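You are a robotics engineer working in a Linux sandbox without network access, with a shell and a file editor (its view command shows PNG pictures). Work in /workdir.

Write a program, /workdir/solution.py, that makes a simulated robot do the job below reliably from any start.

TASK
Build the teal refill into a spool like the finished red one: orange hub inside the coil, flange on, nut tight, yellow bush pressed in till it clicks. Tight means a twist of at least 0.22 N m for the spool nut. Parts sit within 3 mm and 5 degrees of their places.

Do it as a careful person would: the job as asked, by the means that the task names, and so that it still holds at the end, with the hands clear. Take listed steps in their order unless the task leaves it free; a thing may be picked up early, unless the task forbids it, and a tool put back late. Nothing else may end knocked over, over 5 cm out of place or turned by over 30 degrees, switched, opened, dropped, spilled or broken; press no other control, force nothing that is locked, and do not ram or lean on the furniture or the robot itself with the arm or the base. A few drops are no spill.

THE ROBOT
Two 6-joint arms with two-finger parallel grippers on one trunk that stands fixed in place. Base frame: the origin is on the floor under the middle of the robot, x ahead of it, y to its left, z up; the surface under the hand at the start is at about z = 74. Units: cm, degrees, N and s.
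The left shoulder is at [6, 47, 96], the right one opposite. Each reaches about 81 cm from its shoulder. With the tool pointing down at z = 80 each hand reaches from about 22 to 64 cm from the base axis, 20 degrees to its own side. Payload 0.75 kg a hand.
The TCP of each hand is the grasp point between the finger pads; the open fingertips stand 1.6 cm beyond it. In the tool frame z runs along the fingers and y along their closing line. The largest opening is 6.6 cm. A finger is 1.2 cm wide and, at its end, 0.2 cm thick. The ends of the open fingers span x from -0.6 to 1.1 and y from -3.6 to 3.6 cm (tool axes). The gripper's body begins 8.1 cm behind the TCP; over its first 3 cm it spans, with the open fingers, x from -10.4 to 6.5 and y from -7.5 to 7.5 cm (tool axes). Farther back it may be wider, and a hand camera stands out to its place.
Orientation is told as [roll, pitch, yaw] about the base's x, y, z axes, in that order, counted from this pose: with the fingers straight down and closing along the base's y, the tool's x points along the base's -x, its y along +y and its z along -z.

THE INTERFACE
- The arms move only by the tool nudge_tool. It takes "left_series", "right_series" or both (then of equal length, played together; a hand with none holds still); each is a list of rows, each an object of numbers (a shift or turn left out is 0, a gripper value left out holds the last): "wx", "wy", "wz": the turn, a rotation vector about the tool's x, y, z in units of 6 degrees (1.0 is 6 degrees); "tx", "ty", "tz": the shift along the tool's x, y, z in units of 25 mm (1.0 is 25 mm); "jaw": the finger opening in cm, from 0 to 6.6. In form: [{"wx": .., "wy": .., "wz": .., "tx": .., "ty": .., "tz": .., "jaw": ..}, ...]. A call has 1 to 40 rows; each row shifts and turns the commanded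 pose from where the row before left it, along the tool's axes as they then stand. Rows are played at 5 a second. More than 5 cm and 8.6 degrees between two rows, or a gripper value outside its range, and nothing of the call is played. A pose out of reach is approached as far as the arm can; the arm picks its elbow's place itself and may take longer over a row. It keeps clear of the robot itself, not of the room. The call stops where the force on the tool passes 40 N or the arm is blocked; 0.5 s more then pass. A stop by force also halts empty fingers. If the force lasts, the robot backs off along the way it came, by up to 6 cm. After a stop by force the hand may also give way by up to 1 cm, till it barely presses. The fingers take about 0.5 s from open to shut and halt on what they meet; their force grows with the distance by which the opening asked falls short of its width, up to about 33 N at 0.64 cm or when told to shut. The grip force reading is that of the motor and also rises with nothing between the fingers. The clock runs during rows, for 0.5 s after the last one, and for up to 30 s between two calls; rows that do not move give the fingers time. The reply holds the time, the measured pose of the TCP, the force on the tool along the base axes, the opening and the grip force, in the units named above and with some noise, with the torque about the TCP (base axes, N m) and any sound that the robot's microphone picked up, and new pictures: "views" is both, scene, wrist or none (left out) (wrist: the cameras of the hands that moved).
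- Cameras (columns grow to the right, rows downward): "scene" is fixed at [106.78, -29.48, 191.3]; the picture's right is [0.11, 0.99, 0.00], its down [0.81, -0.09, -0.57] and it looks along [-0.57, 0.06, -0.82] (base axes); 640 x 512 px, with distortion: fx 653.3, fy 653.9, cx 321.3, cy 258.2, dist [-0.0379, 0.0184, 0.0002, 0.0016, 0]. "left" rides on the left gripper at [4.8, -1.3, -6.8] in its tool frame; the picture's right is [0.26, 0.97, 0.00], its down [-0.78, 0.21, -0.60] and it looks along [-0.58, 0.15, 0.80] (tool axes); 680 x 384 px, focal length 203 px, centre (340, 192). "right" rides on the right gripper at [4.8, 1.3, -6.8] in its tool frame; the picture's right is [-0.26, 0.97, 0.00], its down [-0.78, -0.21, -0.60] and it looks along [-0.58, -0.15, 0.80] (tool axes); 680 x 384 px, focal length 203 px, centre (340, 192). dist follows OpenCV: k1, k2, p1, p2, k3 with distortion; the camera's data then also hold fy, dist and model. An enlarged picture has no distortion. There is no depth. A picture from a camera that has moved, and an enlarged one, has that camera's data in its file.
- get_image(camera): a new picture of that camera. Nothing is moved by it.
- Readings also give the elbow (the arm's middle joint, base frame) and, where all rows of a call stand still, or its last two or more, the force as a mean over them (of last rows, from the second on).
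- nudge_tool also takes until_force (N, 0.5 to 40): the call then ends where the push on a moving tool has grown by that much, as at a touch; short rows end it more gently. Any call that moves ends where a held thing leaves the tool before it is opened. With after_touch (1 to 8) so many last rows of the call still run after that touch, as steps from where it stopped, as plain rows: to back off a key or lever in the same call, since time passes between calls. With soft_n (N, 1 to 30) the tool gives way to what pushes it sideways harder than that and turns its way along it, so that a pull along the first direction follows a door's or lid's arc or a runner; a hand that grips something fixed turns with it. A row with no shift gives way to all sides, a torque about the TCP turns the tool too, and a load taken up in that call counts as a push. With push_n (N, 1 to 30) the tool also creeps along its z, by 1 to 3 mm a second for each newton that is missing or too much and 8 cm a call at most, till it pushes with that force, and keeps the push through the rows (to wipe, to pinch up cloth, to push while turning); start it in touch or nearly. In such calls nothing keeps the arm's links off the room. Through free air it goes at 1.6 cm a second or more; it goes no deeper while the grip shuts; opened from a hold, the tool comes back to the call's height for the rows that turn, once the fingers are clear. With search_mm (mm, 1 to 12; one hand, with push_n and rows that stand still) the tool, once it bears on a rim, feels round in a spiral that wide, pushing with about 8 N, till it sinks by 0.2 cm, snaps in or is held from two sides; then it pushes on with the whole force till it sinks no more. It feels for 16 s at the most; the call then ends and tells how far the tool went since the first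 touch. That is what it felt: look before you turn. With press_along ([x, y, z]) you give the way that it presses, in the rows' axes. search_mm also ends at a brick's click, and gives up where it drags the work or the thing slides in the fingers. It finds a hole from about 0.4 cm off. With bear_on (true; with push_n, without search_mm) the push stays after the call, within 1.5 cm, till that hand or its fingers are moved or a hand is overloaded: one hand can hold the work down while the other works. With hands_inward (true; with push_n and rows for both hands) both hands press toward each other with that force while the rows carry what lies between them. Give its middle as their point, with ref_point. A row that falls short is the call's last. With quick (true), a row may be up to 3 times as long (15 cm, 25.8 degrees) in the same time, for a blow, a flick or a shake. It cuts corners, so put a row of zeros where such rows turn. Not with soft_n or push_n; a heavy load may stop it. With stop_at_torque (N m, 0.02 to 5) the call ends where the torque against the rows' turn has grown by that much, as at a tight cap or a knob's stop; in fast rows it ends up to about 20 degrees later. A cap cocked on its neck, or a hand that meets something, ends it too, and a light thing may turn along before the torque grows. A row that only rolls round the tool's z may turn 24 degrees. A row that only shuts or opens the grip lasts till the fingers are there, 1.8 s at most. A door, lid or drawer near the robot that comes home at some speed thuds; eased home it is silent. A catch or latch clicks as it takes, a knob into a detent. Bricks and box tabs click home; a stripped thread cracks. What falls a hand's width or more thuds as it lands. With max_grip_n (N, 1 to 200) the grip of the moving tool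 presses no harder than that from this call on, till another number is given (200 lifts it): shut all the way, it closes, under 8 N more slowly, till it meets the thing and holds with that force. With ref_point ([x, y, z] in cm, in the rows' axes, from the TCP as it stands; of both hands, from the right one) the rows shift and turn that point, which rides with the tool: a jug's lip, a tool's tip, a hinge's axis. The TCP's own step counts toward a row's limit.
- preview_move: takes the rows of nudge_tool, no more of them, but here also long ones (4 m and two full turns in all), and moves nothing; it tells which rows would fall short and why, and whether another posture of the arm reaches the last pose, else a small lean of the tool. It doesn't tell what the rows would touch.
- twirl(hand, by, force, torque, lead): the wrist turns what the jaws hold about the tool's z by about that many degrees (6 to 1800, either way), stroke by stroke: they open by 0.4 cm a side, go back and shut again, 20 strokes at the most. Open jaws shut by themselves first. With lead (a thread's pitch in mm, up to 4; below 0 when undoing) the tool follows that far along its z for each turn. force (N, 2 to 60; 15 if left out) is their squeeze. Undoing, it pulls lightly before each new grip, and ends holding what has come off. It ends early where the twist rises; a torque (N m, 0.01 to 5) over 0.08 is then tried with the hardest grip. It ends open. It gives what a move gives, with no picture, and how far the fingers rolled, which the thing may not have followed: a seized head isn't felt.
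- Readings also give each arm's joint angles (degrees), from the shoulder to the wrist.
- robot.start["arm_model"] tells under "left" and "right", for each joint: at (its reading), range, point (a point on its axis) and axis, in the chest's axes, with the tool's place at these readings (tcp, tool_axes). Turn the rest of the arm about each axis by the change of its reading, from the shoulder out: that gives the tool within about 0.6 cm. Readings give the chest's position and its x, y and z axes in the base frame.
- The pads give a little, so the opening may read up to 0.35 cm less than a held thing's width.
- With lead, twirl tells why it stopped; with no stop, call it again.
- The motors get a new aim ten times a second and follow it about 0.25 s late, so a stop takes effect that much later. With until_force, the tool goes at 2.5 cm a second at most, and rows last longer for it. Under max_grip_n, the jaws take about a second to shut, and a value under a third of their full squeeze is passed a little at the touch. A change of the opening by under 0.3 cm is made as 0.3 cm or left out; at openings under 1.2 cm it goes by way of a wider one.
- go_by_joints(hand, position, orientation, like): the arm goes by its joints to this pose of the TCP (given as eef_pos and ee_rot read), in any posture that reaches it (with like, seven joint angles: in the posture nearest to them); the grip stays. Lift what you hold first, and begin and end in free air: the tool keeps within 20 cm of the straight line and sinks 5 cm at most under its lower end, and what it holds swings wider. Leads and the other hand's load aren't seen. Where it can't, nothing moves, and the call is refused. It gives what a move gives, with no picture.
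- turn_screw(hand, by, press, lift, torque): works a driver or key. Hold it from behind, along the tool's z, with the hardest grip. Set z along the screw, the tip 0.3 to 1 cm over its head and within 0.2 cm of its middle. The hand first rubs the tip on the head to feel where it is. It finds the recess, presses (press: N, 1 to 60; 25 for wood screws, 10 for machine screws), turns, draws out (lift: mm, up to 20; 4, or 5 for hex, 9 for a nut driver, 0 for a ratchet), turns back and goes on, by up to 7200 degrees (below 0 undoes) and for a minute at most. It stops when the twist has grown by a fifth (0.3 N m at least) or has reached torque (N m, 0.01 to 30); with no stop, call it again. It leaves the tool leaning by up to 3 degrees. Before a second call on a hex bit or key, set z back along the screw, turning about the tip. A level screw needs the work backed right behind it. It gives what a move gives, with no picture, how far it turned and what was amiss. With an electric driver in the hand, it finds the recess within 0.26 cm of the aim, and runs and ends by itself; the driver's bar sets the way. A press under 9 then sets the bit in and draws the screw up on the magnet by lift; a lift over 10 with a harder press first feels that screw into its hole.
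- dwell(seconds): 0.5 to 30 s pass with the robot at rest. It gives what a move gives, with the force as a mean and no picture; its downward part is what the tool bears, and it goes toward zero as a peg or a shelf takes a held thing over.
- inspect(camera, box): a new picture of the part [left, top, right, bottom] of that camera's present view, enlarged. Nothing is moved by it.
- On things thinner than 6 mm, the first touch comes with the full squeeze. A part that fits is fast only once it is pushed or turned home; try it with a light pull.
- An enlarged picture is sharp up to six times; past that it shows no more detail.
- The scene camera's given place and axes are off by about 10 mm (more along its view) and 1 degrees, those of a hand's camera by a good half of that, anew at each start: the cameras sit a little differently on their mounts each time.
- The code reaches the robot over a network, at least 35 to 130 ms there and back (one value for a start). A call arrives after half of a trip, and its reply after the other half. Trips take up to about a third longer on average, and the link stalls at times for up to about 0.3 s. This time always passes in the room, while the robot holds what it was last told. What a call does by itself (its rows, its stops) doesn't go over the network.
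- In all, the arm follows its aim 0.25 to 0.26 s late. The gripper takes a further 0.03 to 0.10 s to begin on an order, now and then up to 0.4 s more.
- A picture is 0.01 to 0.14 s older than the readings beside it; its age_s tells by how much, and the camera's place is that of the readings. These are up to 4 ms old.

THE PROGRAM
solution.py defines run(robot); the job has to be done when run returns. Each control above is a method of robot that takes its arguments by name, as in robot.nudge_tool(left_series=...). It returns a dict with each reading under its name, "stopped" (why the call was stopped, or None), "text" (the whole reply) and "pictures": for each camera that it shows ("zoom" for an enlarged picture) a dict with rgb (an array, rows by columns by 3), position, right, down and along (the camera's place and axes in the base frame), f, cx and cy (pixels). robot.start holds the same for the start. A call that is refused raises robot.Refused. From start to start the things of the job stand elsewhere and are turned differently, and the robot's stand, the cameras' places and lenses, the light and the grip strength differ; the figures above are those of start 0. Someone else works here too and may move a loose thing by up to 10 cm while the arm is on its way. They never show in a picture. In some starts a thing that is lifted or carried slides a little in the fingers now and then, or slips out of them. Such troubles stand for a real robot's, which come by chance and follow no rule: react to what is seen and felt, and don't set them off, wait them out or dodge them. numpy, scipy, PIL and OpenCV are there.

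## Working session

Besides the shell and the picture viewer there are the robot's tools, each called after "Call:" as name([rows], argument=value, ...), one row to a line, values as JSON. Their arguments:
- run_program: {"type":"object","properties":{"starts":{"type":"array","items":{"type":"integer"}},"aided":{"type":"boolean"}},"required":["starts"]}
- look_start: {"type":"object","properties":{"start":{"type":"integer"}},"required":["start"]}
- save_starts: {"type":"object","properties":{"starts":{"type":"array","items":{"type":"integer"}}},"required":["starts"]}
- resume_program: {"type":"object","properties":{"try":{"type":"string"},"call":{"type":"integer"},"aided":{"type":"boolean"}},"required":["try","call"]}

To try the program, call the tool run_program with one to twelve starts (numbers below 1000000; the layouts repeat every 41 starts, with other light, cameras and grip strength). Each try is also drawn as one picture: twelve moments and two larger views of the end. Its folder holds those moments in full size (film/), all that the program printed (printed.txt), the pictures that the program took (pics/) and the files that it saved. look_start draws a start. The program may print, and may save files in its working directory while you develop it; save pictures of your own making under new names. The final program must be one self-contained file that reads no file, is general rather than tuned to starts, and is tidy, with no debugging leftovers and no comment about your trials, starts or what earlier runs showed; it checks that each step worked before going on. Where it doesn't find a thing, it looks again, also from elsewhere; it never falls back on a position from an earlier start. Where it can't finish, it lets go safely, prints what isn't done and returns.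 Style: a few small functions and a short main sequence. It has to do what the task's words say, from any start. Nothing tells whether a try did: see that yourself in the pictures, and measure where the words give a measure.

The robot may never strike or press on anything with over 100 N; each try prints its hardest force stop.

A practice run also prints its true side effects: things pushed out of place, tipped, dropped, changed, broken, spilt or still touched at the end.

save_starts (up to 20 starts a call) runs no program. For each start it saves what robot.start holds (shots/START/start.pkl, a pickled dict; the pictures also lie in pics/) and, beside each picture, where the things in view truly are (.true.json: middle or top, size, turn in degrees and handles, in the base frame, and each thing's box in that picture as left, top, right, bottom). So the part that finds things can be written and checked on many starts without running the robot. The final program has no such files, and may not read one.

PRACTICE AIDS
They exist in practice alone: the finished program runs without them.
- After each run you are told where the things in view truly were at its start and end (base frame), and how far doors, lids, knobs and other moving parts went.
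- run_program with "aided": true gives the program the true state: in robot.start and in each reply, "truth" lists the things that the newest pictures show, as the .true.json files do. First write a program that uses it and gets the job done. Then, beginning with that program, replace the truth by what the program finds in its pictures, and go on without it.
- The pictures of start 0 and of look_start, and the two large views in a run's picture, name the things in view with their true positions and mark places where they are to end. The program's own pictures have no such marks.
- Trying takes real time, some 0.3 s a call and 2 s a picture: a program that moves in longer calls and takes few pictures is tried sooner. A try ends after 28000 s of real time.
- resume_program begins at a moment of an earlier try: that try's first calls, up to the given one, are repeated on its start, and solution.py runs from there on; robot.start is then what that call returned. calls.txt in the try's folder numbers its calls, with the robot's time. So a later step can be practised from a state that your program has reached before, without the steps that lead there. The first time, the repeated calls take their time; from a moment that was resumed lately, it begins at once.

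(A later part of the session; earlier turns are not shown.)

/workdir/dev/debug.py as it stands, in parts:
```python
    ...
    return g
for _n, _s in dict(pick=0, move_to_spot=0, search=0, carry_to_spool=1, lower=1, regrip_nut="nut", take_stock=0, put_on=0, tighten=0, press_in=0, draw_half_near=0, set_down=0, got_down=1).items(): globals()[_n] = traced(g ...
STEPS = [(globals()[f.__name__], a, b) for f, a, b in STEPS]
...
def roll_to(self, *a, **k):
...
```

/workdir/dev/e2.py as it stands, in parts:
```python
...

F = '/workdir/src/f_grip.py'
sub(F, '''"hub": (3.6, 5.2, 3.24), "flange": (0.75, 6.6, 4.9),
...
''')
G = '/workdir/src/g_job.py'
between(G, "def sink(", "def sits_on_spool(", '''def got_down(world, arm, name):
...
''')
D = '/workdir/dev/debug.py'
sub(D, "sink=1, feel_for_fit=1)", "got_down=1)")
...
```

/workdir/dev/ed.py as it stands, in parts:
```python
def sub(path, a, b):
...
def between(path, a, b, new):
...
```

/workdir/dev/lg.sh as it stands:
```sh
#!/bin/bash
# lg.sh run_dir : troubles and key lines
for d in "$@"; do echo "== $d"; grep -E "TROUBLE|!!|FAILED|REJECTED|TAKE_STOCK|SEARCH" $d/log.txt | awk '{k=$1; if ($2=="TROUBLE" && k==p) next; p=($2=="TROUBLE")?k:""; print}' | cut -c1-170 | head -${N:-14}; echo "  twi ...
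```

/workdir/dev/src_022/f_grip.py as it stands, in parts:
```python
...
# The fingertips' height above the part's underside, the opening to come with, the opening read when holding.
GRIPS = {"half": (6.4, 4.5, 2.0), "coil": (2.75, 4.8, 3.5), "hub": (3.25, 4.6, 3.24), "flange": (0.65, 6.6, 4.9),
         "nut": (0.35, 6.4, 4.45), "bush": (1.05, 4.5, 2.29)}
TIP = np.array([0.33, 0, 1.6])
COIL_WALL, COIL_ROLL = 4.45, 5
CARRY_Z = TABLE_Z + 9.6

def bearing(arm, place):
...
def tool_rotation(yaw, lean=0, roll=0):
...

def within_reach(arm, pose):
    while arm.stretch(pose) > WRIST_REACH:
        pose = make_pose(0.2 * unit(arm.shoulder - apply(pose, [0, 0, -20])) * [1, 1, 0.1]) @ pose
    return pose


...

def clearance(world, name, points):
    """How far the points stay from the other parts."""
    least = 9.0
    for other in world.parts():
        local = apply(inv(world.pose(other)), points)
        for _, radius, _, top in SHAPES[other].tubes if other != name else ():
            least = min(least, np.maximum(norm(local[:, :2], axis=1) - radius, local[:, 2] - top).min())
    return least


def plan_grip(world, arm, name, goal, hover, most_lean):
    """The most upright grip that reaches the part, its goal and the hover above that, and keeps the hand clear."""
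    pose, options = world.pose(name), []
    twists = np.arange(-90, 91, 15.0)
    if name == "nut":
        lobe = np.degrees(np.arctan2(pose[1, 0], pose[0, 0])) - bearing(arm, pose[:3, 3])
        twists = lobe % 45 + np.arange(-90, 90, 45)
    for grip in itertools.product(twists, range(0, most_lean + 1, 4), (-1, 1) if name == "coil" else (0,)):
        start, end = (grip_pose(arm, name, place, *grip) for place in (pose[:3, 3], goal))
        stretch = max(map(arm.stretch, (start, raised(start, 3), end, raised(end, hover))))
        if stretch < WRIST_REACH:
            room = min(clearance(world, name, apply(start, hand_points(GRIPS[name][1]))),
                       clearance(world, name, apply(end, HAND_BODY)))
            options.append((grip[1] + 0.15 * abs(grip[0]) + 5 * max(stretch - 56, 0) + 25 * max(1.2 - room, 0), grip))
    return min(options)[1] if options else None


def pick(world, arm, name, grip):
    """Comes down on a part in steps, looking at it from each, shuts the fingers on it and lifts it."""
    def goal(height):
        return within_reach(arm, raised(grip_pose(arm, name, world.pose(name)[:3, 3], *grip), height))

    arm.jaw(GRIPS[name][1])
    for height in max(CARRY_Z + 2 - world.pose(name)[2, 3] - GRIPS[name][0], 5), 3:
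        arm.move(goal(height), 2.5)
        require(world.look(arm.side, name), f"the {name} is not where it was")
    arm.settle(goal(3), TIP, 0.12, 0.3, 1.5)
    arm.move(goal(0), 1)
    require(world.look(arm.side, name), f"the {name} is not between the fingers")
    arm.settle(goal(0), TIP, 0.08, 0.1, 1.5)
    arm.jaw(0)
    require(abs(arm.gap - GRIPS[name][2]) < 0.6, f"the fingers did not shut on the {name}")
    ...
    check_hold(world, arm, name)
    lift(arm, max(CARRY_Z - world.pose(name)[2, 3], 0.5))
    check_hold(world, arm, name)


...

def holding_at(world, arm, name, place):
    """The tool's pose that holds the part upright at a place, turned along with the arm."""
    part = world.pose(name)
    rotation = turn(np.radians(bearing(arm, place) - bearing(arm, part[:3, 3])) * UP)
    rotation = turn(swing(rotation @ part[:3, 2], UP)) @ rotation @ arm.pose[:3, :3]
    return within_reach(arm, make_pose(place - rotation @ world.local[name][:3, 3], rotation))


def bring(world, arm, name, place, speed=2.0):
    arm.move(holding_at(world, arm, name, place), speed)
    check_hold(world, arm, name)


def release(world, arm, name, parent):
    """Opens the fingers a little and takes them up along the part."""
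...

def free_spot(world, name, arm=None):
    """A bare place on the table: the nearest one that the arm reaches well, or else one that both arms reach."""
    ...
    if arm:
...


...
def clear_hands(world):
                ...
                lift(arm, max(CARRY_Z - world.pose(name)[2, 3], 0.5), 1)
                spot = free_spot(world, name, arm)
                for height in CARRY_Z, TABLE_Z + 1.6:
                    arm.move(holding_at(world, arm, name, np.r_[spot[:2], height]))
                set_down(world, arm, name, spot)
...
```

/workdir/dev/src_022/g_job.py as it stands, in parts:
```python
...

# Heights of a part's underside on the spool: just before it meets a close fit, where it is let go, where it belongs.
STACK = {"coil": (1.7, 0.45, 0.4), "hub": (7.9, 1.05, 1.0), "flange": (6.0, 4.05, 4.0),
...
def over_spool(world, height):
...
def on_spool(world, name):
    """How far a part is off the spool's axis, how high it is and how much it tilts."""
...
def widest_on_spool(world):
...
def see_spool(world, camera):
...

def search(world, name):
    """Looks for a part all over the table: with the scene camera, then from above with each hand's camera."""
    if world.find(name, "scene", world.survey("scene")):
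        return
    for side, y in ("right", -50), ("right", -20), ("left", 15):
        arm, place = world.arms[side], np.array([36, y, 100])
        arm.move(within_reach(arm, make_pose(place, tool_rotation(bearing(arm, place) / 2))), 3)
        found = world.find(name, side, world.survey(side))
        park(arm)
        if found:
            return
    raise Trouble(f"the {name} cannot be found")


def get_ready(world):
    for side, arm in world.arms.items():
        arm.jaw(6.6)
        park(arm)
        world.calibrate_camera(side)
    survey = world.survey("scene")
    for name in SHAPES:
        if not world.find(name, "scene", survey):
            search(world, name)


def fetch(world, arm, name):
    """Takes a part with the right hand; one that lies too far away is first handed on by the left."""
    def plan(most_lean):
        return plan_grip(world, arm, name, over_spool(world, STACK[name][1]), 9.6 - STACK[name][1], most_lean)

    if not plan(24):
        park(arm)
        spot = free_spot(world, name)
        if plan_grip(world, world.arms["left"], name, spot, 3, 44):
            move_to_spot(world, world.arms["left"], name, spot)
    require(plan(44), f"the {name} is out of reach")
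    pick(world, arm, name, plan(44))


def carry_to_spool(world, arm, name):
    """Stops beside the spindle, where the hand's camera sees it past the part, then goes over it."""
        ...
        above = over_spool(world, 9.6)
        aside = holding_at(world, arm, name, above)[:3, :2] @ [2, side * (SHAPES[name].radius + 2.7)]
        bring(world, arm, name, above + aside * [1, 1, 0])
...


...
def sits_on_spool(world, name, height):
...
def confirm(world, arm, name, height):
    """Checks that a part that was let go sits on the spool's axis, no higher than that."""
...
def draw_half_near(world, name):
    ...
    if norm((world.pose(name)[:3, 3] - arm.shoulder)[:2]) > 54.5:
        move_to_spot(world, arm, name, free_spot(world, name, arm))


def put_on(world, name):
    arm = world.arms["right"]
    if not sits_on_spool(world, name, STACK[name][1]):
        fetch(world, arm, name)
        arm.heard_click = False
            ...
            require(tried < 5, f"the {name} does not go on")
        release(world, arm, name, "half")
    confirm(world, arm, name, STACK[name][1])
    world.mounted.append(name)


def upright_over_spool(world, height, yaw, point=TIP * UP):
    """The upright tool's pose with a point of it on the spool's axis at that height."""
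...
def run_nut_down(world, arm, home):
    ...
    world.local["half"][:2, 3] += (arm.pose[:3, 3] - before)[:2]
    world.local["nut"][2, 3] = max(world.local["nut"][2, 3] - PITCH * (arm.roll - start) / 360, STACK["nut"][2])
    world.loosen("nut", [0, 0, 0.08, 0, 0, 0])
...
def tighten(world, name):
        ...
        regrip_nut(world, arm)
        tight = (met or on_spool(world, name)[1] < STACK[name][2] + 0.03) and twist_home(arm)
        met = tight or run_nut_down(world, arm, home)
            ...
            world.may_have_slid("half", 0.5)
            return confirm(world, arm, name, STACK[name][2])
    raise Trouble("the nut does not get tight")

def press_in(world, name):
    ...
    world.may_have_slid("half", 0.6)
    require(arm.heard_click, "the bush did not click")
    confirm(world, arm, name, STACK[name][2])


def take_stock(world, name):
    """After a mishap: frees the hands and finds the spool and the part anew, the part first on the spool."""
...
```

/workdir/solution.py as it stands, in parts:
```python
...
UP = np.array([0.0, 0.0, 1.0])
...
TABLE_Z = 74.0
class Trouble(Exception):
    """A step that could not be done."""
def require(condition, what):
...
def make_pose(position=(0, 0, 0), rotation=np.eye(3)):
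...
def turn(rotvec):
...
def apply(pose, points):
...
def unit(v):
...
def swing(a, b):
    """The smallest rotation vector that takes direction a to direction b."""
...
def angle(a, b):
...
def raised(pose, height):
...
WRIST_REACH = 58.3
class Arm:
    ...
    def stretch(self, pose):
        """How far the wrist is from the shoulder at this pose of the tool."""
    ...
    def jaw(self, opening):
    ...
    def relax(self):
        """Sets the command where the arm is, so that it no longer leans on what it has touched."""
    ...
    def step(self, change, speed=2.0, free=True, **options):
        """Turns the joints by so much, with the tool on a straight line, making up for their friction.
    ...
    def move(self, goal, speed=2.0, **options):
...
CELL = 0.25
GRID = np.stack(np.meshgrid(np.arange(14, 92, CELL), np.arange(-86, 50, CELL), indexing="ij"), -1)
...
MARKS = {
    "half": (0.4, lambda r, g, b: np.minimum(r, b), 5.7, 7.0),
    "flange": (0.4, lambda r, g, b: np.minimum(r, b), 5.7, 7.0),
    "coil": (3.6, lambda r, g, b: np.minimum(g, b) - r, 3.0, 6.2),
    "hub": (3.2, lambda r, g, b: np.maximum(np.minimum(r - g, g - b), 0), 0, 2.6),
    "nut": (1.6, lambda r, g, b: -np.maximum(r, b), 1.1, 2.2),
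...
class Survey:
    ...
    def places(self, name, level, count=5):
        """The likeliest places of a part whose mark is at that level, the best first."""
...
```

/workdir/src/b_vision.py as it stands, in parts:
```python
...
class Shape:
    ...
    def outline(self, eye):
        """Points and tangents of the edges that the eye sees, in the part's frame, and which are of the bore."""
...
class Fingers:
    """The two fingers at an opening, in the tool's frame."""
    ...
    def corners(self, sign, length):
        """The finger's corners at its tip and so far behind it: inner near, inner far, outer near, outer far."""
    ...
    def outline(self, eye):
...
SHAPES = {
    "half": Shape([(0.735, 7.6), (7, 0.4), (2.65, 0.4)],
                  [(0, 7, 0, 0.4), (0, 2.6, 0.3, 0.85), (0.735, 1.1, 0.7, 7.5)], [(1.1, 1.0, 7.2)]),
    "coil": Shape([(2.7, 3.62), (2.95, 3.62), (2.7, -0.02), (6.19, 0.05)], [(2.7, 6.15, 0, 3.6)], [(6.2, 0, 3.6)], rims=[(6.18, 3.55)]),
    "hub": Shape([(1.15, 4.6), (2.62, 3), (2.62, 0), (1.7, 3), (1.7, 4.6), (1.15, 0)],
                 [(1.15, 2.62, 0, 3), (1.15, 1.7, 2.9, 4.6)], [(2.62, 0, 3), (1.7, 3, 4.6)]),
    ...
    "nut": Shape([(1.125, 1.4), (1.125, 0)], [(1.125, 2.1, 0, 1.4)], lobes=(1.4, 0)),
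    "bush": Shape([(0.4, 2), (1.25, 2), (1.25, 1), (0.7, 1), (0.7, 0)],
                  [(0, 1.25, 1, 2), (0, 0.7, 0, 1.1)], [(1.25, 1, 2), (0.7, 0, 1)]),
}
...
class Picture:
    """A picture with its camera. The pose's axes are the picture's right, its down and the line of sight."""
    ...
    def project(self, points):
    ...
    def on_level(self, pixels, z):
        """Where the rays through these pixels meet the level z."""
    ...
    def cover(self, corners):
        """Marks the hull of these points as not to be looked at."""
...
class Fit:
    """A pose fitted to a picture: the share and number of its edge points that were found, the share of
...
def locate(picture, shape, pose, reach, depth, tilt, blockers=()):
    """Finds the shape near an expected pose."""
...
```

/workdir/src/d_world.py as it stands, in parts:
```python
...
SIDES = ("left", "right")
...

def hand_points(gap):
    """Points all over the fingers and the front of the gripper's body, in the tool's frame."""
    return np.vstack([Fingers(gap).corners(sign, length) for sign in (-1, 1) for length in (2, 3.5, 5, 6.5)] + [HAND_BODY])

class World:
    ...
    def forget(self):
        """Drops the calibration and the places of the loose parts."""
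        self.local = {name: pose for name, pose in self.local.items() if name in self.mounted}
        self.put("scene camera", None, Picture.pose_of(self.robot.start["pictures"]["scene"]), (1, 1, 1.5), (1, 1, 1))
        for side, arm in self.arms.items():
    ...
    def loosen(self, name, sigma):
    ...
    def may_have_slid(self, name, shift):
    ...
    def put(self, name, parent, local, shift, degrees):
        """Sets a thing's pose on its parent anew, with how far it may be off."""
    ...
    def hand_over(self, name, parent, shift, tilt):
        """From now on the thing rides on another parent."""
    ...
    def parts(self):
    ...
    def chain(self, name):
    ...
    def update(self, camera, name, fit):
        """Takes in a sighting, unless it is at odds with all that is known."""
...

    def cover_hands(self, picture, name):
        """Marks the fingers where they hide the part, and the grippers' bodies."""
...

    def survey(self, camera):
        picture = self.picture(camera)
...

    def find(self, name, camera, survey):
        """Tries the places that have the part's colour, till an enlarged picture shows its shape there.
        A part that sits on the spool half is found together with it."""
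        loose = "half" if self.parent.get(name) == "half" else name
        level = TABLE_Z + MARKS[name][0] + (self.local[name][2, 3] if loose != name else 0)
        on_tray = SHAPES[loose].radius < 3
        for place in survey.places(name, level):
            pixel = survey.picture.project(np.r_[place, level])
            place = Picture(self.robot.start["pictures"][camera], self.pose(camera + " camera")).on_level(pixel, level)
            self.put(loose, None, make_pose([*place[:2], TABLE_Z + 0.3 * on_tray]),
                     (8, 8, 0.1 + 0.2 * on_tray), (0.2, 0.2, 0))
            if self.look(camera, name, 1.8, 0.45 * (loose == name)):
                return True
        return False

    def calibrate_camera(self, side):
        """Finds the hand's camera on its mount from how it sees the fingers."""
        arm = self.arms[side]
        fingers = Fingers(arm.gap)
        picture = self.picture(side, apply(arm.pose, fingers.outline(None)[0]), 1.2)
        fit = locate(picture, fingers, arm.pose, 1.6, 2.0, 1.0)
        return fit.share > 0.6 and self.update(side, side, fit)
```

```bash
cd /workdir; cat > /tmp/e3.py <<'EOF'
import sys; sys.path.insert(0, "dev")
from ed import *
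b = "src/b_vision.py"
sub(b, "(0.7, 1), (0.7, 0)],", "(0.7, 1), (0.6, 0), (0.4, 0)],")
sub(b, "[(0, 1.25, 1, 2), (0, 0.7, 0, 1.1)], [(1.25, 1, 2), (0.7, 0, 1)]", "[(0, 1.25, 1, 2), (0, 0.6, 0, 1.1)], [(1.25, 1, 2), (0.7, 0.2, 1)]")

d = "src/d_world.py"
sub(d, '''

def hand_points(gap):''', '''# How the hub or the bush may have come to lie; the other parts stay on their undersides.
STANCES = [Rotation.from_euler("yz", [tilt, yaw], degrees=True).as_matrix()
           for tilt in (0, 62, 90, 120, 180) for yaw in range(0, 360, 20) if tilt % 180 or not yaw]


def hand_points(gap):''')
sub(d, '''        """Drops the calibration and the places of the loose parts."""
        self.local = {name: pose for name, pose in self.local.items() if name in self.mounted}
''', '''        """Drops the calibration and the places of the parts that are not on the spool."""
        self.local = {name: pose for name, pose in self.local.items() if name in ("half", *self.mounted)}
''')
between(d, "    def cover_hands(", "    def survey(", '''    def close_up(self, camera, name, pose, margin):
        """An enlarged picture of a part at that pose, with the fingers masked; None if it is out of view."""
        eye = apply(inv(pose), self.pose(camera + " camera")[:3, 3])
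        picture = self.picture(camera, apply(pose, SHAPES[name].outline(eye)[0]), margin)
        for arm in self.arms.values() if picture else ():
            if norm(arm.pose[:3, 3] - pose[:3, 3]) < 60 and angle(arm.pose[:3, 3] - picture.eye, picture.pose[:3, 2]) < 40:
                for sign in (-1, 1):
                    picture.cover(apply(arm.pose, Fingers(arm.gap).corners(sign, 6.5)))
        return picture

    def others(self, name):
        return [(SHAPES[other], self.pose(other)) for other in self.parts() if other != name]

    def look(self, camera, name, reach=None, share=0.0, bore=0.0):
        """Looks for a part where it is expected and takes in what is seen. Tells whether it was there."""
        doubt = self.doubt(camera + " camera", name)
        sight = unit((self.pose(name) - self.pose(camera + " camera"))[:3, 3])
        along = sight @ doubt[:3, :3] @ sight
        depth = 2 * reach if reach else 0.2 + 2.5 * np.sqrt(along)
        reach = reach or 0.25 + 2.5 * np.sqrt(max(np.trace(doubt[:3, :3]) - along, 0))
        picture = self.close_up(camera, name, self.pose(name), reach)
        if picture is None:
            return False
        tilt = 1 + 2 * np.degrees(np.sqrt(np.trace(doubt[3:, 3:])))
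        fit = locate(picture, SHAPES[name], self.pose(name), reach, depth, tilt, self.others(name))
        return fit.good and fit.share >= share and fit.bore >= bore and self.update(camera, name, fit)

''')
between(d, "    def find(self", "    def calibrate_camera", '''    def find(self, name, camera, survey):
        """Tries the places that have the part's colour, till an enlarged picture shows it standing there.
        A part that sits on the spool half is found together with it."""
        loose = "half" if name in self.mounted else name
        level = TABLE_Z + MARKS[name][0] + (self.local[name][2, 3] if loose != name else 0)
        on_tray = SHAPES[loose].radius < 3
        for place in survey.places(name, level):
            pixel = survey.picture.project(np.r_[place, level])
            place = Picture(self.robot.start["pictures"][camera], self.pose(camera + " camera")).on_level(pixel, level)
            self.put(loose, None, make_pose([*place[:2], TABLE_Z + 0.3 * on_tray]),
                     (8, 8, 0.1 + 0.2 * on_tray), (0.2, 0.2, 0))
            if self.look(camera, name, 1.8, 0.62, 0.45 * (loose == name)):
                return True
        if loose != "half":
            del self.local[loose]
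        return False

    def find_fallen(self, name, camera, survey):
        """Like find, for a part that may lie any way up, or on top of other things."""
        shape, level = SHAPES[name], TABLE_Z + MARKS[name][0]
        for place in survey.places(name, level, 3):
            poses = [make_pose([*place, level], rotation) @ make_pose(-0.7 * shape.height * UP)
                     for rotation in (STANCES if name in ("hub", "bush") else STANCES[:1])]
            picture = self.close_up(camera, name, poses[0], 2.5)
            fits = [locate(picture, shape, pose, 2.2, 6, 20, self.others(name)) for pose in poses if picture]
            fit = max(fits, key=lambda fit: fit.share * fit.good, default=Fit(None))
            if fit.good and fit.share > 0.62:
                self.put(name, None, fit.pose, (8, 8, 8), (30, 30, 0))
                return self.update(camera, name, fit)
        return False

''')

f = "src/f_grip.py"
sub(f, '"hub": (3.25, 4.6, 3.24)', '"hub": (1.0, 6.6, 5.1)')
sub(f, '''COIL_WALL, COIL_ROLL = 4.45, 5
''', '''WAIST = np.array([0, 0, 1.4])  # in the widest section of both the hub and the bush
COIL_WALL, COIL_ROLL = 4.45, 5
''')
between(f, "def within_reach", "def clearance", '''def toppled(pose):
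    return pose[2, 2] < 0.75


def heading(arm, pose):
    """How far the axis of a toppled part is turned out of the arm's plane."""
    return (np.degrees(np.arctan2(pose[1, 2], pose[0, 2])) - bearing(arm, pose[:3, 3]) + 90) % 180 - 90


def foot(name, pose):
    """The middle of a part's underside; if it is toppled, the point under its waist."""
    if not toppled(pose):
        return pose[:3, 3]
    lowest = min(z * pose[2, 2] - r * norm(pose[:2, 2]) for r, z in SHAPES[name].rings)
    return np.r_[apply(pose, WAIST)[:2], pose[2, 3] + lowest]


def level(world, name):
    return foot(name, world.pose(name))[2]


def within_reach(arm, pose):
    while arm.stretch(pose) > WRIST_REACH:
        pose = make_pose(0.2 * unit(arm.shoulder - apply(pose, [0, 0, -20])) * [1, 1, 0.1]) @ pose
    return pose


def lift(arm, height, speed=2.0):
    arm.move(within_reach(arm, raised(arm.pose, height)), speed)


def park(arm):
    """Takes the hand up and back, out of the other hand's way, with its camera facing the table."""
    place = np.array([30, 0.72 * arm.shoulder[1], 98])
    if arm.pose[2, 3] < 88:
        lift(arm, 90 - arm.pose[2, 3])
    if abs(arm.roll) > 100:
        arm.roll_to(0)
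    if norm(arm.pose[:3, 3] - place) > 3:
        arm.move(make_pose(place, tool_rotation(bearing(arm, place), 18)), 3)


def grip_pose(arm, name, pose, twist, lean, wall):
    """The tool's pose on a part. The coil is held by its left or right wall, with the inner finger flat on it."""
    place = foot(name, pose)
    rotation = tool_rotation(bearing(arm, place) + twist, lean, wall * COIL_ROLL)
    corner = 0.5 * abs(np.sin(np.radians(lean)))
    tip = place + (GRIPS[name][0] + corner) * UP - wall * COIL_WALL * unit(rotation[:, 1] * [1, 1, 0])
    if toppled(pose):
        tip = apply(pose, WAIST) + 0.6 * rotation[:, 2]
        tip[2] = max(tip[2], place[2] + 0.25 + corner)
    return make_pose(tip - rotation @ TIP, rotation)


''')
between(f, "    twists = np.arange(-90, 91, 15.0)", "        stretch = max(map", '''    twists, leans = np.arange(-90, 91, 15.0), range(0, most_lean + 1, 4)
    if name == "nut":
        lobe = np.degrees(np.arctan2(pose[1, 0], pose[0, 0])) - bearing(arm, pose[:3, 3])
        twists = lobe % 45 + np.arange(-90, 90, 45)
    elif toppled(pose):
        across = heading(arm, pose)
        twists, leans = [across, across % 180 - 90][:1 + (name == "bush")], range(-32, most_lean + 1, 4)
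    for grip in itertools.product(twists, leans, (-1, 1) if name == "coil" else (0,)):
        start, end = (grip_pose(arm, name, at, *grip) for at in (pose, make_pose(goal)))
''')
sub(f, "options.append((grip[1] + 0.15 * abs(grip[0]) + 5 * max(stretch - 56, 0) + 25 * max(1.2 - room, 0), grip))",
 '''cost = abs(grip[1]) + 0.15 * abs(grip[0]) + 5 * max(stretch - 56, 0) + 25 * max(1.2 - room, 0)
            options.append((cost, grip))''')
sub(f, "grip_pose(arm, name, world.pose(name)[:3, 3], *grip), height))", "grip_pose(arm, name, world.pose(name), *grip), height))")
sub(f, '''    arm.jaw(GRIPS[name][1])
    for height in max(CARRY_Z + 2 - world.pose(name)[2, 3] - GRIPS[name][0], 5), 3:''', '''    arm.jaw(GRIPS[name][1])
    world.may_have_slid("half" if name in world.mounted else name, 0.7)
    for height in max(CARRY_Z + 2 - level(world, name) - GRIPS[name][0], 5), 3:''')
sub(f, '''"half" if name in world.mounted else name''', "name")
sub(f, "    lift(arm, max(CARRY_Z - world.pose(name)[2, 3], 0.5))\n    check_hold", "    lift(arm, max(CARRY_Z - level(world, name), 0.5))\n    check_hold")
between(f, "def holding_at", "def bring", '''def holding_at(world, arm, name, place):
    """The tool's pose that holds the part at a place, turned along with the arm, and upright unless it is toppled."""
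    part = world.pose(name)
    rotation = turn(np.radians(bearing(arm, place) - bearing(arm, foot(name, part))) * UP)
    if not toppled(part):
        rotation = turn(swing(rotation @ part[:3, 2], UP)) @ rotation
    return within_reach(arm, make_pose(place, rotation) @ make_pose(-foot(name, part)) @ arm.pose)


''')
between(f, "def free_spot", None, '''def room_around(world, name, bare):
    """For each cell, how far it is from the end of the bare area and from the other parts."""
    room = cv2.distanceTransform(bare.astype(np.uint8), cv2.DIST_L2, 5) * CELL
    for other in world.parts():
        if name not in world.chain(other):
            keep_off = SHAPES[other].radius + 1.5 * (other == "half")
            room = np.minimum(room, norm(GRID - world.pose(other)[:2, 3], axis=2) - keep_off)
    return room


def cheapest(cost, name):
    require(np.isfinite(cost.min()), f"there is no room to set the {name} down")
    return np.r_[GRID.reshape(-1, 2)[cost.argmin()], TABLE_Z]


def free_spot(world, name, arm=None):
    """A bare place on the table: the nearest one that the arm reaches well, or else one that both arms reach."""
    survey = world.survey("scene")
    reach = {side: norm(GRID - world.arms[side].shoulder[:2], axis=2) for side in SIDES}
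    away = norm(GRID - world.pose(name)[:2, 3], axis=2)
    room = room_around(world, name, survey.bare | (away < SHAPES[name].radius + 1.5) & survey.table & (name == "half"))
    if arm:
        cost = away + 9 * np.maximum(np.abs(reach[arm.side] - 43) - 10, 0)
    else:
        cost = np.maximum(reach["left"], reach["right"] + 3) + 0.2 * reach["left"]
    return cheapest(np.where(room > SHAPES[name].radius + (0.7 if name in ("half", "coil") else 2.5), cost, np.inf), name)


def turning_spot(world, name, arm):
    """Of the places where the hand can lean far both ways, the one farthest from other things."""
    survey = world.survey("scene")
    usable = (room_around(world, name, survey.bare) > 5) & (np.abs(norm(GRID - arm.shoulder[:2], axis=2) - 40.5) < 2)
    return cheapest(np.where(usable, -room_around(world, name, survey.bare | ~survey.table), np.inf), name)


def sink(world, arm, name, place):
    """Lowers the part to a place in small steps, so that it presses but lightly on what may hold it up."""
    held_up = 0
    while held_up < 0.35 and level(world, name) > place[2] + 0.12:
        aim = holding_at(world, arm, name, np.r_[place[:2], max(level(world, name) - 0.4, place[2])])
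        arm.move(aim, free=False)
        held_up = max(held_up + arm.pose[2, 3] - aim[2, 3] - 0.08, 0)


def set_down(world, arm, name, spot):
    sink(world, arm, name, spot - 1.2 * UP)
    arm.relax()
    release(world, arm, name, None)


def move_to_spot(world, arm, name, grip, spot, posture=None):
    """Takes a part to a spot on the table; on the way the hand may take another posture (twist, lean)."""
    require(grip, f"the {name} is out of reach")
    pick(world, arm, name, grip)
    if posture:
        arm.move(make_pose([*spot[:2], arm.pose[2, 3] + 1], tool_rotation(bearing(arm, spot) + posture[0], posture[1])))
    bring(world, arm, name, np.r_[spot[:2], CARRY_Z])
    bring(world, arm, name, spot + 1.6 * UP)
    set_down(world, arm, name, spot)
    require(world.look(arm.side, name), f"the {name} did not stay where it was set down")


def stand_up(world, name):
    """Lays a toppled part in the plane of an arm, then tips it up by a quarter turn or two."""
    for arm in world.arms["right"], world.arms["left"]:
        spot = turning_spot(world, name, arm)
        grip = plan_grip(world, arm, name, spot, 3, 44)
        if grip:
            break
    require(grip, f"the {name} is out of reach")
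    move_to_spot(world, arm, name, grip, spot, (grip[0] - heading(arm, world.pose(name)), grip[1]))
    for _ in range(3):
        pose = world.pose(name)
        if not toppled(pose):
            return park(arm)
        tilt = angle(pose[:3, 2], UP)
        tip = np.copysign(tilt - 90 * (tilt > 105), pose[:2, 2] @ (pose[:2, 3] - arm.shoulder[:2]))
        move_to_spot(world, arm, name, (heading(arm, pose) * (tilt < 150), 6 - tip / 2, 0), spot, (0, 6 + tip / 2))
    raise Trouble(f"the {name} does not stand up")


def clear_hands(world):
    """Puts down on the table what the hands still hold, opens them and takes them away."""
    for arm in world.arms.values():
        for name in world.parts():
            if world.parent[name] == arm.side and arm.gap > GRIPS[name][2] / 2:
                lift(arm, max(CARRY_Z - level(world, name), 0.5), 1)
                spot = free_spot(world, name, arm)
                for height in CARRY_Z, TABLE_Z + 1.6:
                    arm.move(holding_at(world, arm, name, np.r_[spot[:2], height]))
                set_down(world, arm, name, spot)
            elif world.parent[name] == arm.side:
                world.hand_over(name, None, 1, 1)
        arm.jaw(min(arm.gap + 1.4, 6.6))
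        park(arm)
''')

g = "src/g_job.py"
between(g, "# Heights of a part's", "PITCH =", '''# Heights of a part's underside on the spool: just before it meets a close fit, where it is let go, where it then rests.
STACK = {"coil": (1.7, 0.45, 0.45), "hub": (7.9, 3.25, 1.05), "flange": (6.0, 4.05, 4.05),
         "nut": (7.9, 6.4, 6.4), "bush": (7.9, 6.75, 6.75)}
NUT_SEAT, BUSH_SEAT = 5.75, 6.6
''')
between(g, "def search(", "def carry_to_spool", '''def search(world, name):
    """Looks for a part all over the table: with the scene camera, then from above with each hand's camera."""
    find = world.find if name == widest_on_spool(world) else world.find_fallen
    if find(name, "scene", world.survey("scene")):
        return
    for side, y in ("right", -50), ("right", -20), ("left", 15):
        arm, place = world.arms[side], np.array([36, y, 100])
        arm.move(within_reach(arm, make_pose(place, tool_rotation(bearing(arm, place) / 2))), 3)
        found = find(name, side, world.survey(side))
        park(arm)
        if found:
            return
    raise Trouble(f"the {name} cannot be found")


def take_stock(world, lost=None):
    """Finds the spool and the parts that stand about. The hands' cameras look at them too before anything moves,
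    which ties the arms to the scene camera."""
    for arm in world.arms.values():
        arm.jaw(6.6)
        park(arm)
    world.forget()
    for side in SIDES:
        world.calibrate_camera(side)
    survey, spool = world.survey("scene"), widest_on_spool(world)
    if not world.find(spool, "scene", survey):
        search(world, spool)
        survey = world.survey("scene")
    found = [spool] + [name for name in STACK if name not in (lost, *world.mounted) and world.find(name, "scene", survey)]
    for side, arm in world.arms.items():
        for name in sorted(found[:4], key=lambda name: norm((world.pose(name) - arm.pose)[:3, 3]))[:3]:
            world.look(side, name, share=0.6)


def fetch(world, arm, name):
    """Takes a part with the right hand; one that lies too far away is first handed on by the left."""
    def plan(most_lean):
        return plan_grip(world, arm, name, over_spool(world, STACK[name][1]), 9.6 - STACK[name][1], most_lean)

    if toppled(world.pose(name)):
        stand_up(world, name)
    if not plan(24):
        park(arm)
        left, spot = world.arms["left"], free_spot(world, name)
        grip = plan_grip(world, left, name, spot, 3, 44)
        if grip:
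            move_to_spot(world, left, name, grip, spot)
            park(left)
    require(plan(44), f"the {name} is out of reach")
    pick(world, arm, name, plan(44))


''')
sub(g, "[2, side * (SHAPES[name].radius + 2.7)]", "[2, side * max(SHAPES[name].radius + 2.7, arm.gap + 2.5)]")
sub(g, '''        move_to_spot(world, arm, name, free_spot(world, name, arm))
''', '''        spot = free_spot(world, name, arm)
        move_to_spot(world, arm, name, plan_grip(world, arm, name, spot, 3, 44), spot)
''')
sub(g, '''    if not sits_on_spool(world, name, STACK[name][1]):
''', '''    if name not in world.local:
        search(world, name)
    if not sits_on_spool(world, name, STACK[name][2]):
''')
sub(g, "    confirm(world, arm, name, STACK[name][1])\n", "    confirm(world, arm, name, STACK[name][2])\n")
sub(g, '''        release(world, arm, name, "half")
''', '''        release(world, arm, name, "half")
        world.local[name][2, 3] -= STACK[name][1] - STACK[name][2]
        world.loosen(name, [0, 0, 0.2 * (STACK[name][1] - STACK[name][2]), 0, 0, 0])
''')
sub(g, '''/ 360, STACK["nut"][2])''', "/ 360, NUT_SEAT)")
sub(g, "< STACK[name][2] + 0.03) and twist_home", "< NUT_SEAT + 0.03) and twist_home")
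sub(g, "            return confirm(world, arm, name, STACK[name][2])", "            return confirm(world, arm, name, NUT_SEAT)")
sub(g, '''"the bush did not click")
    confirm(world, arm, name, STACK[name][2])''', '''"the bush did not click")
    confirm(world, arm, name, BUSH_SEAT)''')
between(g, "def take_stock(world, name):", "STEPS =", '''def recover(world, name):
    """After a mishap: frees the hands. A part that was last seen over the spool may have fallen into its place."""
    arm = world.arms["right"]
    clear_hands(world)
    if name in STACK and name in world.local and name not in world.mounted and on_spool(world, name)[0] < 4:
        world.put(name, "half", make_pose((STACK[name][2] + 0.3) * UP), (0.3, 0.3, 0.6), (4, 4, 0))
        arm.jaw(6.6)
        arm.move(within_reach(arm, upright_over_spool(world, 11, bearing(arm, over_spool(world, 0)))))
        if see_spool(world, arm.side) and world.look(arm.side, name, share=0.45 if name == "nut" else 0.6, bore=0.3):
            return
    take_stock(world, name)


def attempt(world, step, name, tries=5):
    for tried in range(1, tries + 1):
        try:
            if tried > 1:
                recover(world, name)
            return step(world, name)
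        except (Trouble, world.robot.Refused):
            if tried == tries:
                raise


''')
sub(g, "        get_ready(world)\n", "        take_stock(world)\n")
sub("dev/debug.py", "take_stock=0,", "take_stock=0, recover=0, stand_up=0,")
EOF
python3 /tmp/e3.py && dev/build.sh abcdefg dev/debug.py && python3 -m pyflakes solution.py 2>&1 | head; grep -n "world.pose(name)\[2, 3\]" src/*.py; sed -n '/^def clearance/,/^def plan_grip/p' src/f_grip.py
```

```text
python3.13: No module named pyflakes
def clearance(world, name, points):
    """How far the points stay from the other parts."""
    least = 9.0
    for other in world.parts():
        local = apply(inv(world.pose(other)), points)
        for _, radius, _, top in SHAPES[other].tubes if other != name else ():
            least = min(least, np.maximum(norm(local[:, :2], axis=1) - radius, local[:, 2] - top).min())
    return least


def plan_grip(world, arm, name, goal, hover, most_lean):
```

Call:
run_program(starts=[17,18,19,55], aided=true)

```text
start 17: the program ran to its end; ended at 690 s after 538 calls; force stops 0; side effects: none; picture: runs/023_start17/film.png
truly, at the start (base frame, cm): empty spool half middle [50.4, -17.5, 77.8], turned 21.0 degrees; teal refill coil middle [57.7, 1.1, 75.8], turned -173.0 degrees; orange hub middle [57.3, 17.0, 76.7], turned -93.0 degrees; top flange middle [46.0, -40.3, 74.9], turned 67.0 degrees; spool nut middle [50.0, 17.3, 75.1], turned -93.0 degrees; yellow bush middle [44.6, 17.6, 75.5], turned -93.0 degrees; purple parts tray middle [51.8, 17.2, 74.7], turned -93.0 degrees
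truly, at the end (base frame, cm): empty spool half middle [51.6, -16.2, 77.8], turned -170.0 degrees; teal refill coil middle [51.7, -16.1, 76.2], turned -34.0 degrees; orange hub middle [51.7, -16.1, 77.3], turned 22.0 degrees; top flange middle [51.6, -16.1, 78.9], turned -99.0 degrees; spool nut middle [51.6, -16.2, 80.5], turned 12.0 degrees; yellow bush middle [44.6, 17.6, 75.5], turned -93.0 degrees; purple parts tray middle [51.8, 17.2, 74.7], turned -93.0 degrees
Stopped: the bush is not where it was. Not done: bush in the spindle, bush clicked home.

start 18: the program ran to its end; ended at 433 s after 364 calls; force stops 0; side effects: none; picture: runs/023_start18/film.png
truly, at the start (base frame, cm): empty spool half middle [51.1, -33.0, 77.8], turned -90.0 degrees; teal refill coil middle [52.3, -15.0, 75.8], turned 172.0 degrees; orange hub middle [53.7, 2.1, 76.7], turned -84.0 degrees; top flange middle [43.3, -54.4, 74.9], turned -74.0 degrees; spool nut middle [46.4, 1.3, 75.1], turned -84.0 degrees; yellow bush middle [41.1, 0.7, 75.5], turned -84.0 degrees; purple parts tray middle [48.2, 1.5, 74.7], turned -84.0 degrees; finished red spool middle [70.9, -42.3, 78.3], turned -67.0 degrees
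truly, at the end (base frame, cm): empty spool half middle [52.0, -32.6, 77.8], turned 74.0 degrees; teal refill coil middle [51.9, -32.6, 76.2], turned -41.0 degrees; orange hub middle [51.9, -32.6, 77.3], turned 14.0 degrees; top flange middle [51.9, -32.7, 78.9], turned 118.0 degrees; spool nut middle [52.0, -32.6, 80.5], turned 26.0 degrees; yellow bush middle [52.0, -32.6, 81.6], turned -132.0 degrees; purple parts tray middle [48.1, 1.5, 74.7], turned -84.0 degrees

start 19: the program ran to its end; ended at 544 s after 449 calls; force stops 0; side effects: none; picture: runs/023_start19/film.png
truly, at the start (base frame, cm): empty spool half middle [45.5, -19.7, 77.8], turned 162.0 degrees; teal refill coil middle [50.0, -2.2, 75.8], turned -82.0 degrees; orange hub middle [52.4, 16.0, 76.7], turned -87.0 degrees; top flange middle [52.9, -40.9, 74.9], turned -41.0 degrees; spool nut middle [45.1, 15.6, 75.1], turned -87.0 degrees; yellow bush middle [39.7, 15.3, 75.5], turned -87.0 degrees; purple parts tray middle [46.9, 15.7, 74.7], turned -87.0 degrees
truly, at the end (base frame, cm): empty spool half middle [47.6, -18.9, 77.8], turned -55.0 degrees; teal refill coil middle [47.5, -19.0, 76.2], turned 46.0 degrees; orange hub middle [47.5, -18.9, 77.3], turned 9.0 degrees; top flange middle [47.5, -19.0, 78.9], turned 134.0 degrees; spool nut middle [47.6, -18.9, 80.5], turned -4.0 degrees; yellow bush middle [47.6, -18.9, 81.6], turned -132.0 degrees; purple parts tray middle [47.0, 15.7, 74.7], turned -87.0 degrees

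start 55: the program ran to its end; ended at 365 s after 400 calls; force stops 0; side effects: none; picture: runs/023_start55/film.png
truly, at the start (base frame, cm): empty spool half middle [56.1, -23.0, 77.8], turned -90.0 degrees; teal refill coil middle [52.8, -5.7, 75.8], turned -146.0 degrees; orange hub middle [59.6, 11.1, 76.7], turned -94.0 degrees; top flange middle [50.5, -40.2, 74.9], turned -179.0 degrees; spool nut middle [52.3, 11.5, 75.1], turned -94.0 degrees; yellow bush middle [46.9, 11.9, 75.5], turned -94.0 degrees; purple parts tray middle [54.1, 11.4, 74.7], turned -94.0 degrees
truly, at the end (base frame, cm): empty spool half middle [53.0, -23.7, 77.8], turned -89.0 degrees; teal refill coil middle [53.0, -23.8, 76.2], turned -164.0 degrees; orange hub middle [53.0, -23.8, 77.3], turned -137.0 degrees; top flange middle [53.0, -24.0, 80.1], turned -164.0 degrees; spool nut middle [52.3, 11.5, 75.1], turned -94.0 degrees; yellow bush middle [46.9, 11.9, 75.5], turned -94.0 degrees; purple parts tray middle [54.1, 11.4, 74.7], turned -94.0 degrees
Stopped: the coil cannot be found. Not done: flange on, nut on the spindle, nut tight, bush in the spindle, bush clicked home.
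```

```bash
cd /workdir; N=22 dev/lg.sh runs/023_start17 runs/023_start55; N=8 dev/lg.sh runs/023_start18 runs/023_start19
```

```text
== runs/023_start17
[0] TAKE_STOCK
[263]   !! nudge_tool {'push_n': 5, 'search_mm': 4} stopped in row 6 (right hand): it sank and bears again, or is held from two sides; the commanded pose is now t ['the r
[308]       REJECTED right nut
[308] TROUBLE in pick the nut is not where it was
[312] TAKE_STOCK nut
[323] SEARCH nut
[454] TROUBLE in pick the bush is not where it was
[458] TAKE_STOCK bush
[466] SEARCH bush
[474]       REJECTED left bush
[474] TROUBLE in pick the bush is not where it was
[478] TAKE_STOCK bush
[486] SEARCH bush
[494]       REJECTED left bush
[494] TROUBLE in pick the bush is not where it was
[498] TAKE_STOCK bush
[506] SEARCH bush
[514]       REJECTED left bush
[514] TROUBLE in pick the bush is not where it was
[518] TAKE_STOCK bush
[526] SEARCH bush
[534]       REJECTED left bush
  twists: | 0.04 | 0.11 | 0.04 | 0.29 | 0.12 0.24 0.35 0.29 0.40 0.36 0.32 0.42 0.56 
== runs/023_start55
[0] TAKE_STOCK
[133] TROUBLE in pick the hub is not where it was
[137] TAKE_STOCK hub
[152] SEARCH hub
[221]   !! nudge_tool {} stopped in row 9 (right hand): the held thing left the tool; the commanded pose is now the measured one []
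[221] TROUBLE in carry_to_spool the right hand was stopped: stopped in row 9 (right hand): the held thing left the tool; the commanded pose is now the measured one
[230] TAKE_STOCK flange
[242] SEARCH coil
[272] TROUBLE in search the coil cannot be found
[274] TAKE_STOCK flange
[284] SEARCH coil
[314] TROUBLE in search the coil cannot be found
[316] TAKE_STOCK flange
[326] SEARCH coil
[356] TROUBLE in search the coil cannot be found
[358] TAKE_STOCK flange
[368] SEARCH coil
[398] TROUBLE in search the coil cannot be found
  twists: 
== runs/023_start18
[0] TAKE_STOCK
[138]       REJECTED right coil
[353]   !! nudge_tool {'push_n': 20}  ['heard: snap']
  twists: | 0.10 | 0.12 | 0.11 | 0.42 | -0.08 0.17 0.26 0.35 0.32 0.42 0.47 0.49 0.61 
== runs/023_start19
[0] TAKE_STOCK
[181]   !! nudge_tool {'push_n': 5, 'search_mm': 4} stopped in row 6 (right hand): it sank and bears again, or is held from two sides; the commanded pose is now t ['the r
[256]   !! nudge_tool {'push_n': 5, 'search_mm': 4} stopped in row 6 (right hand): it sank and bears again, or is held from two sides; the commanded pose is now t ['the r
[370]       REJECTED right bush
[370] TROUBLE in pick the bush is not where it was
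[374] TAKE_STOCK bush
[382] SEARCH bush
[438]   !! nudge_tool {'push_n': 25}  ['heard: snap']
  twists: | 0.01 | 0.12 | 0.06 | 0.40 | 0.06 0.24 0.34 0.41 0.39 0.37 0.39 0.50 0.65 
```

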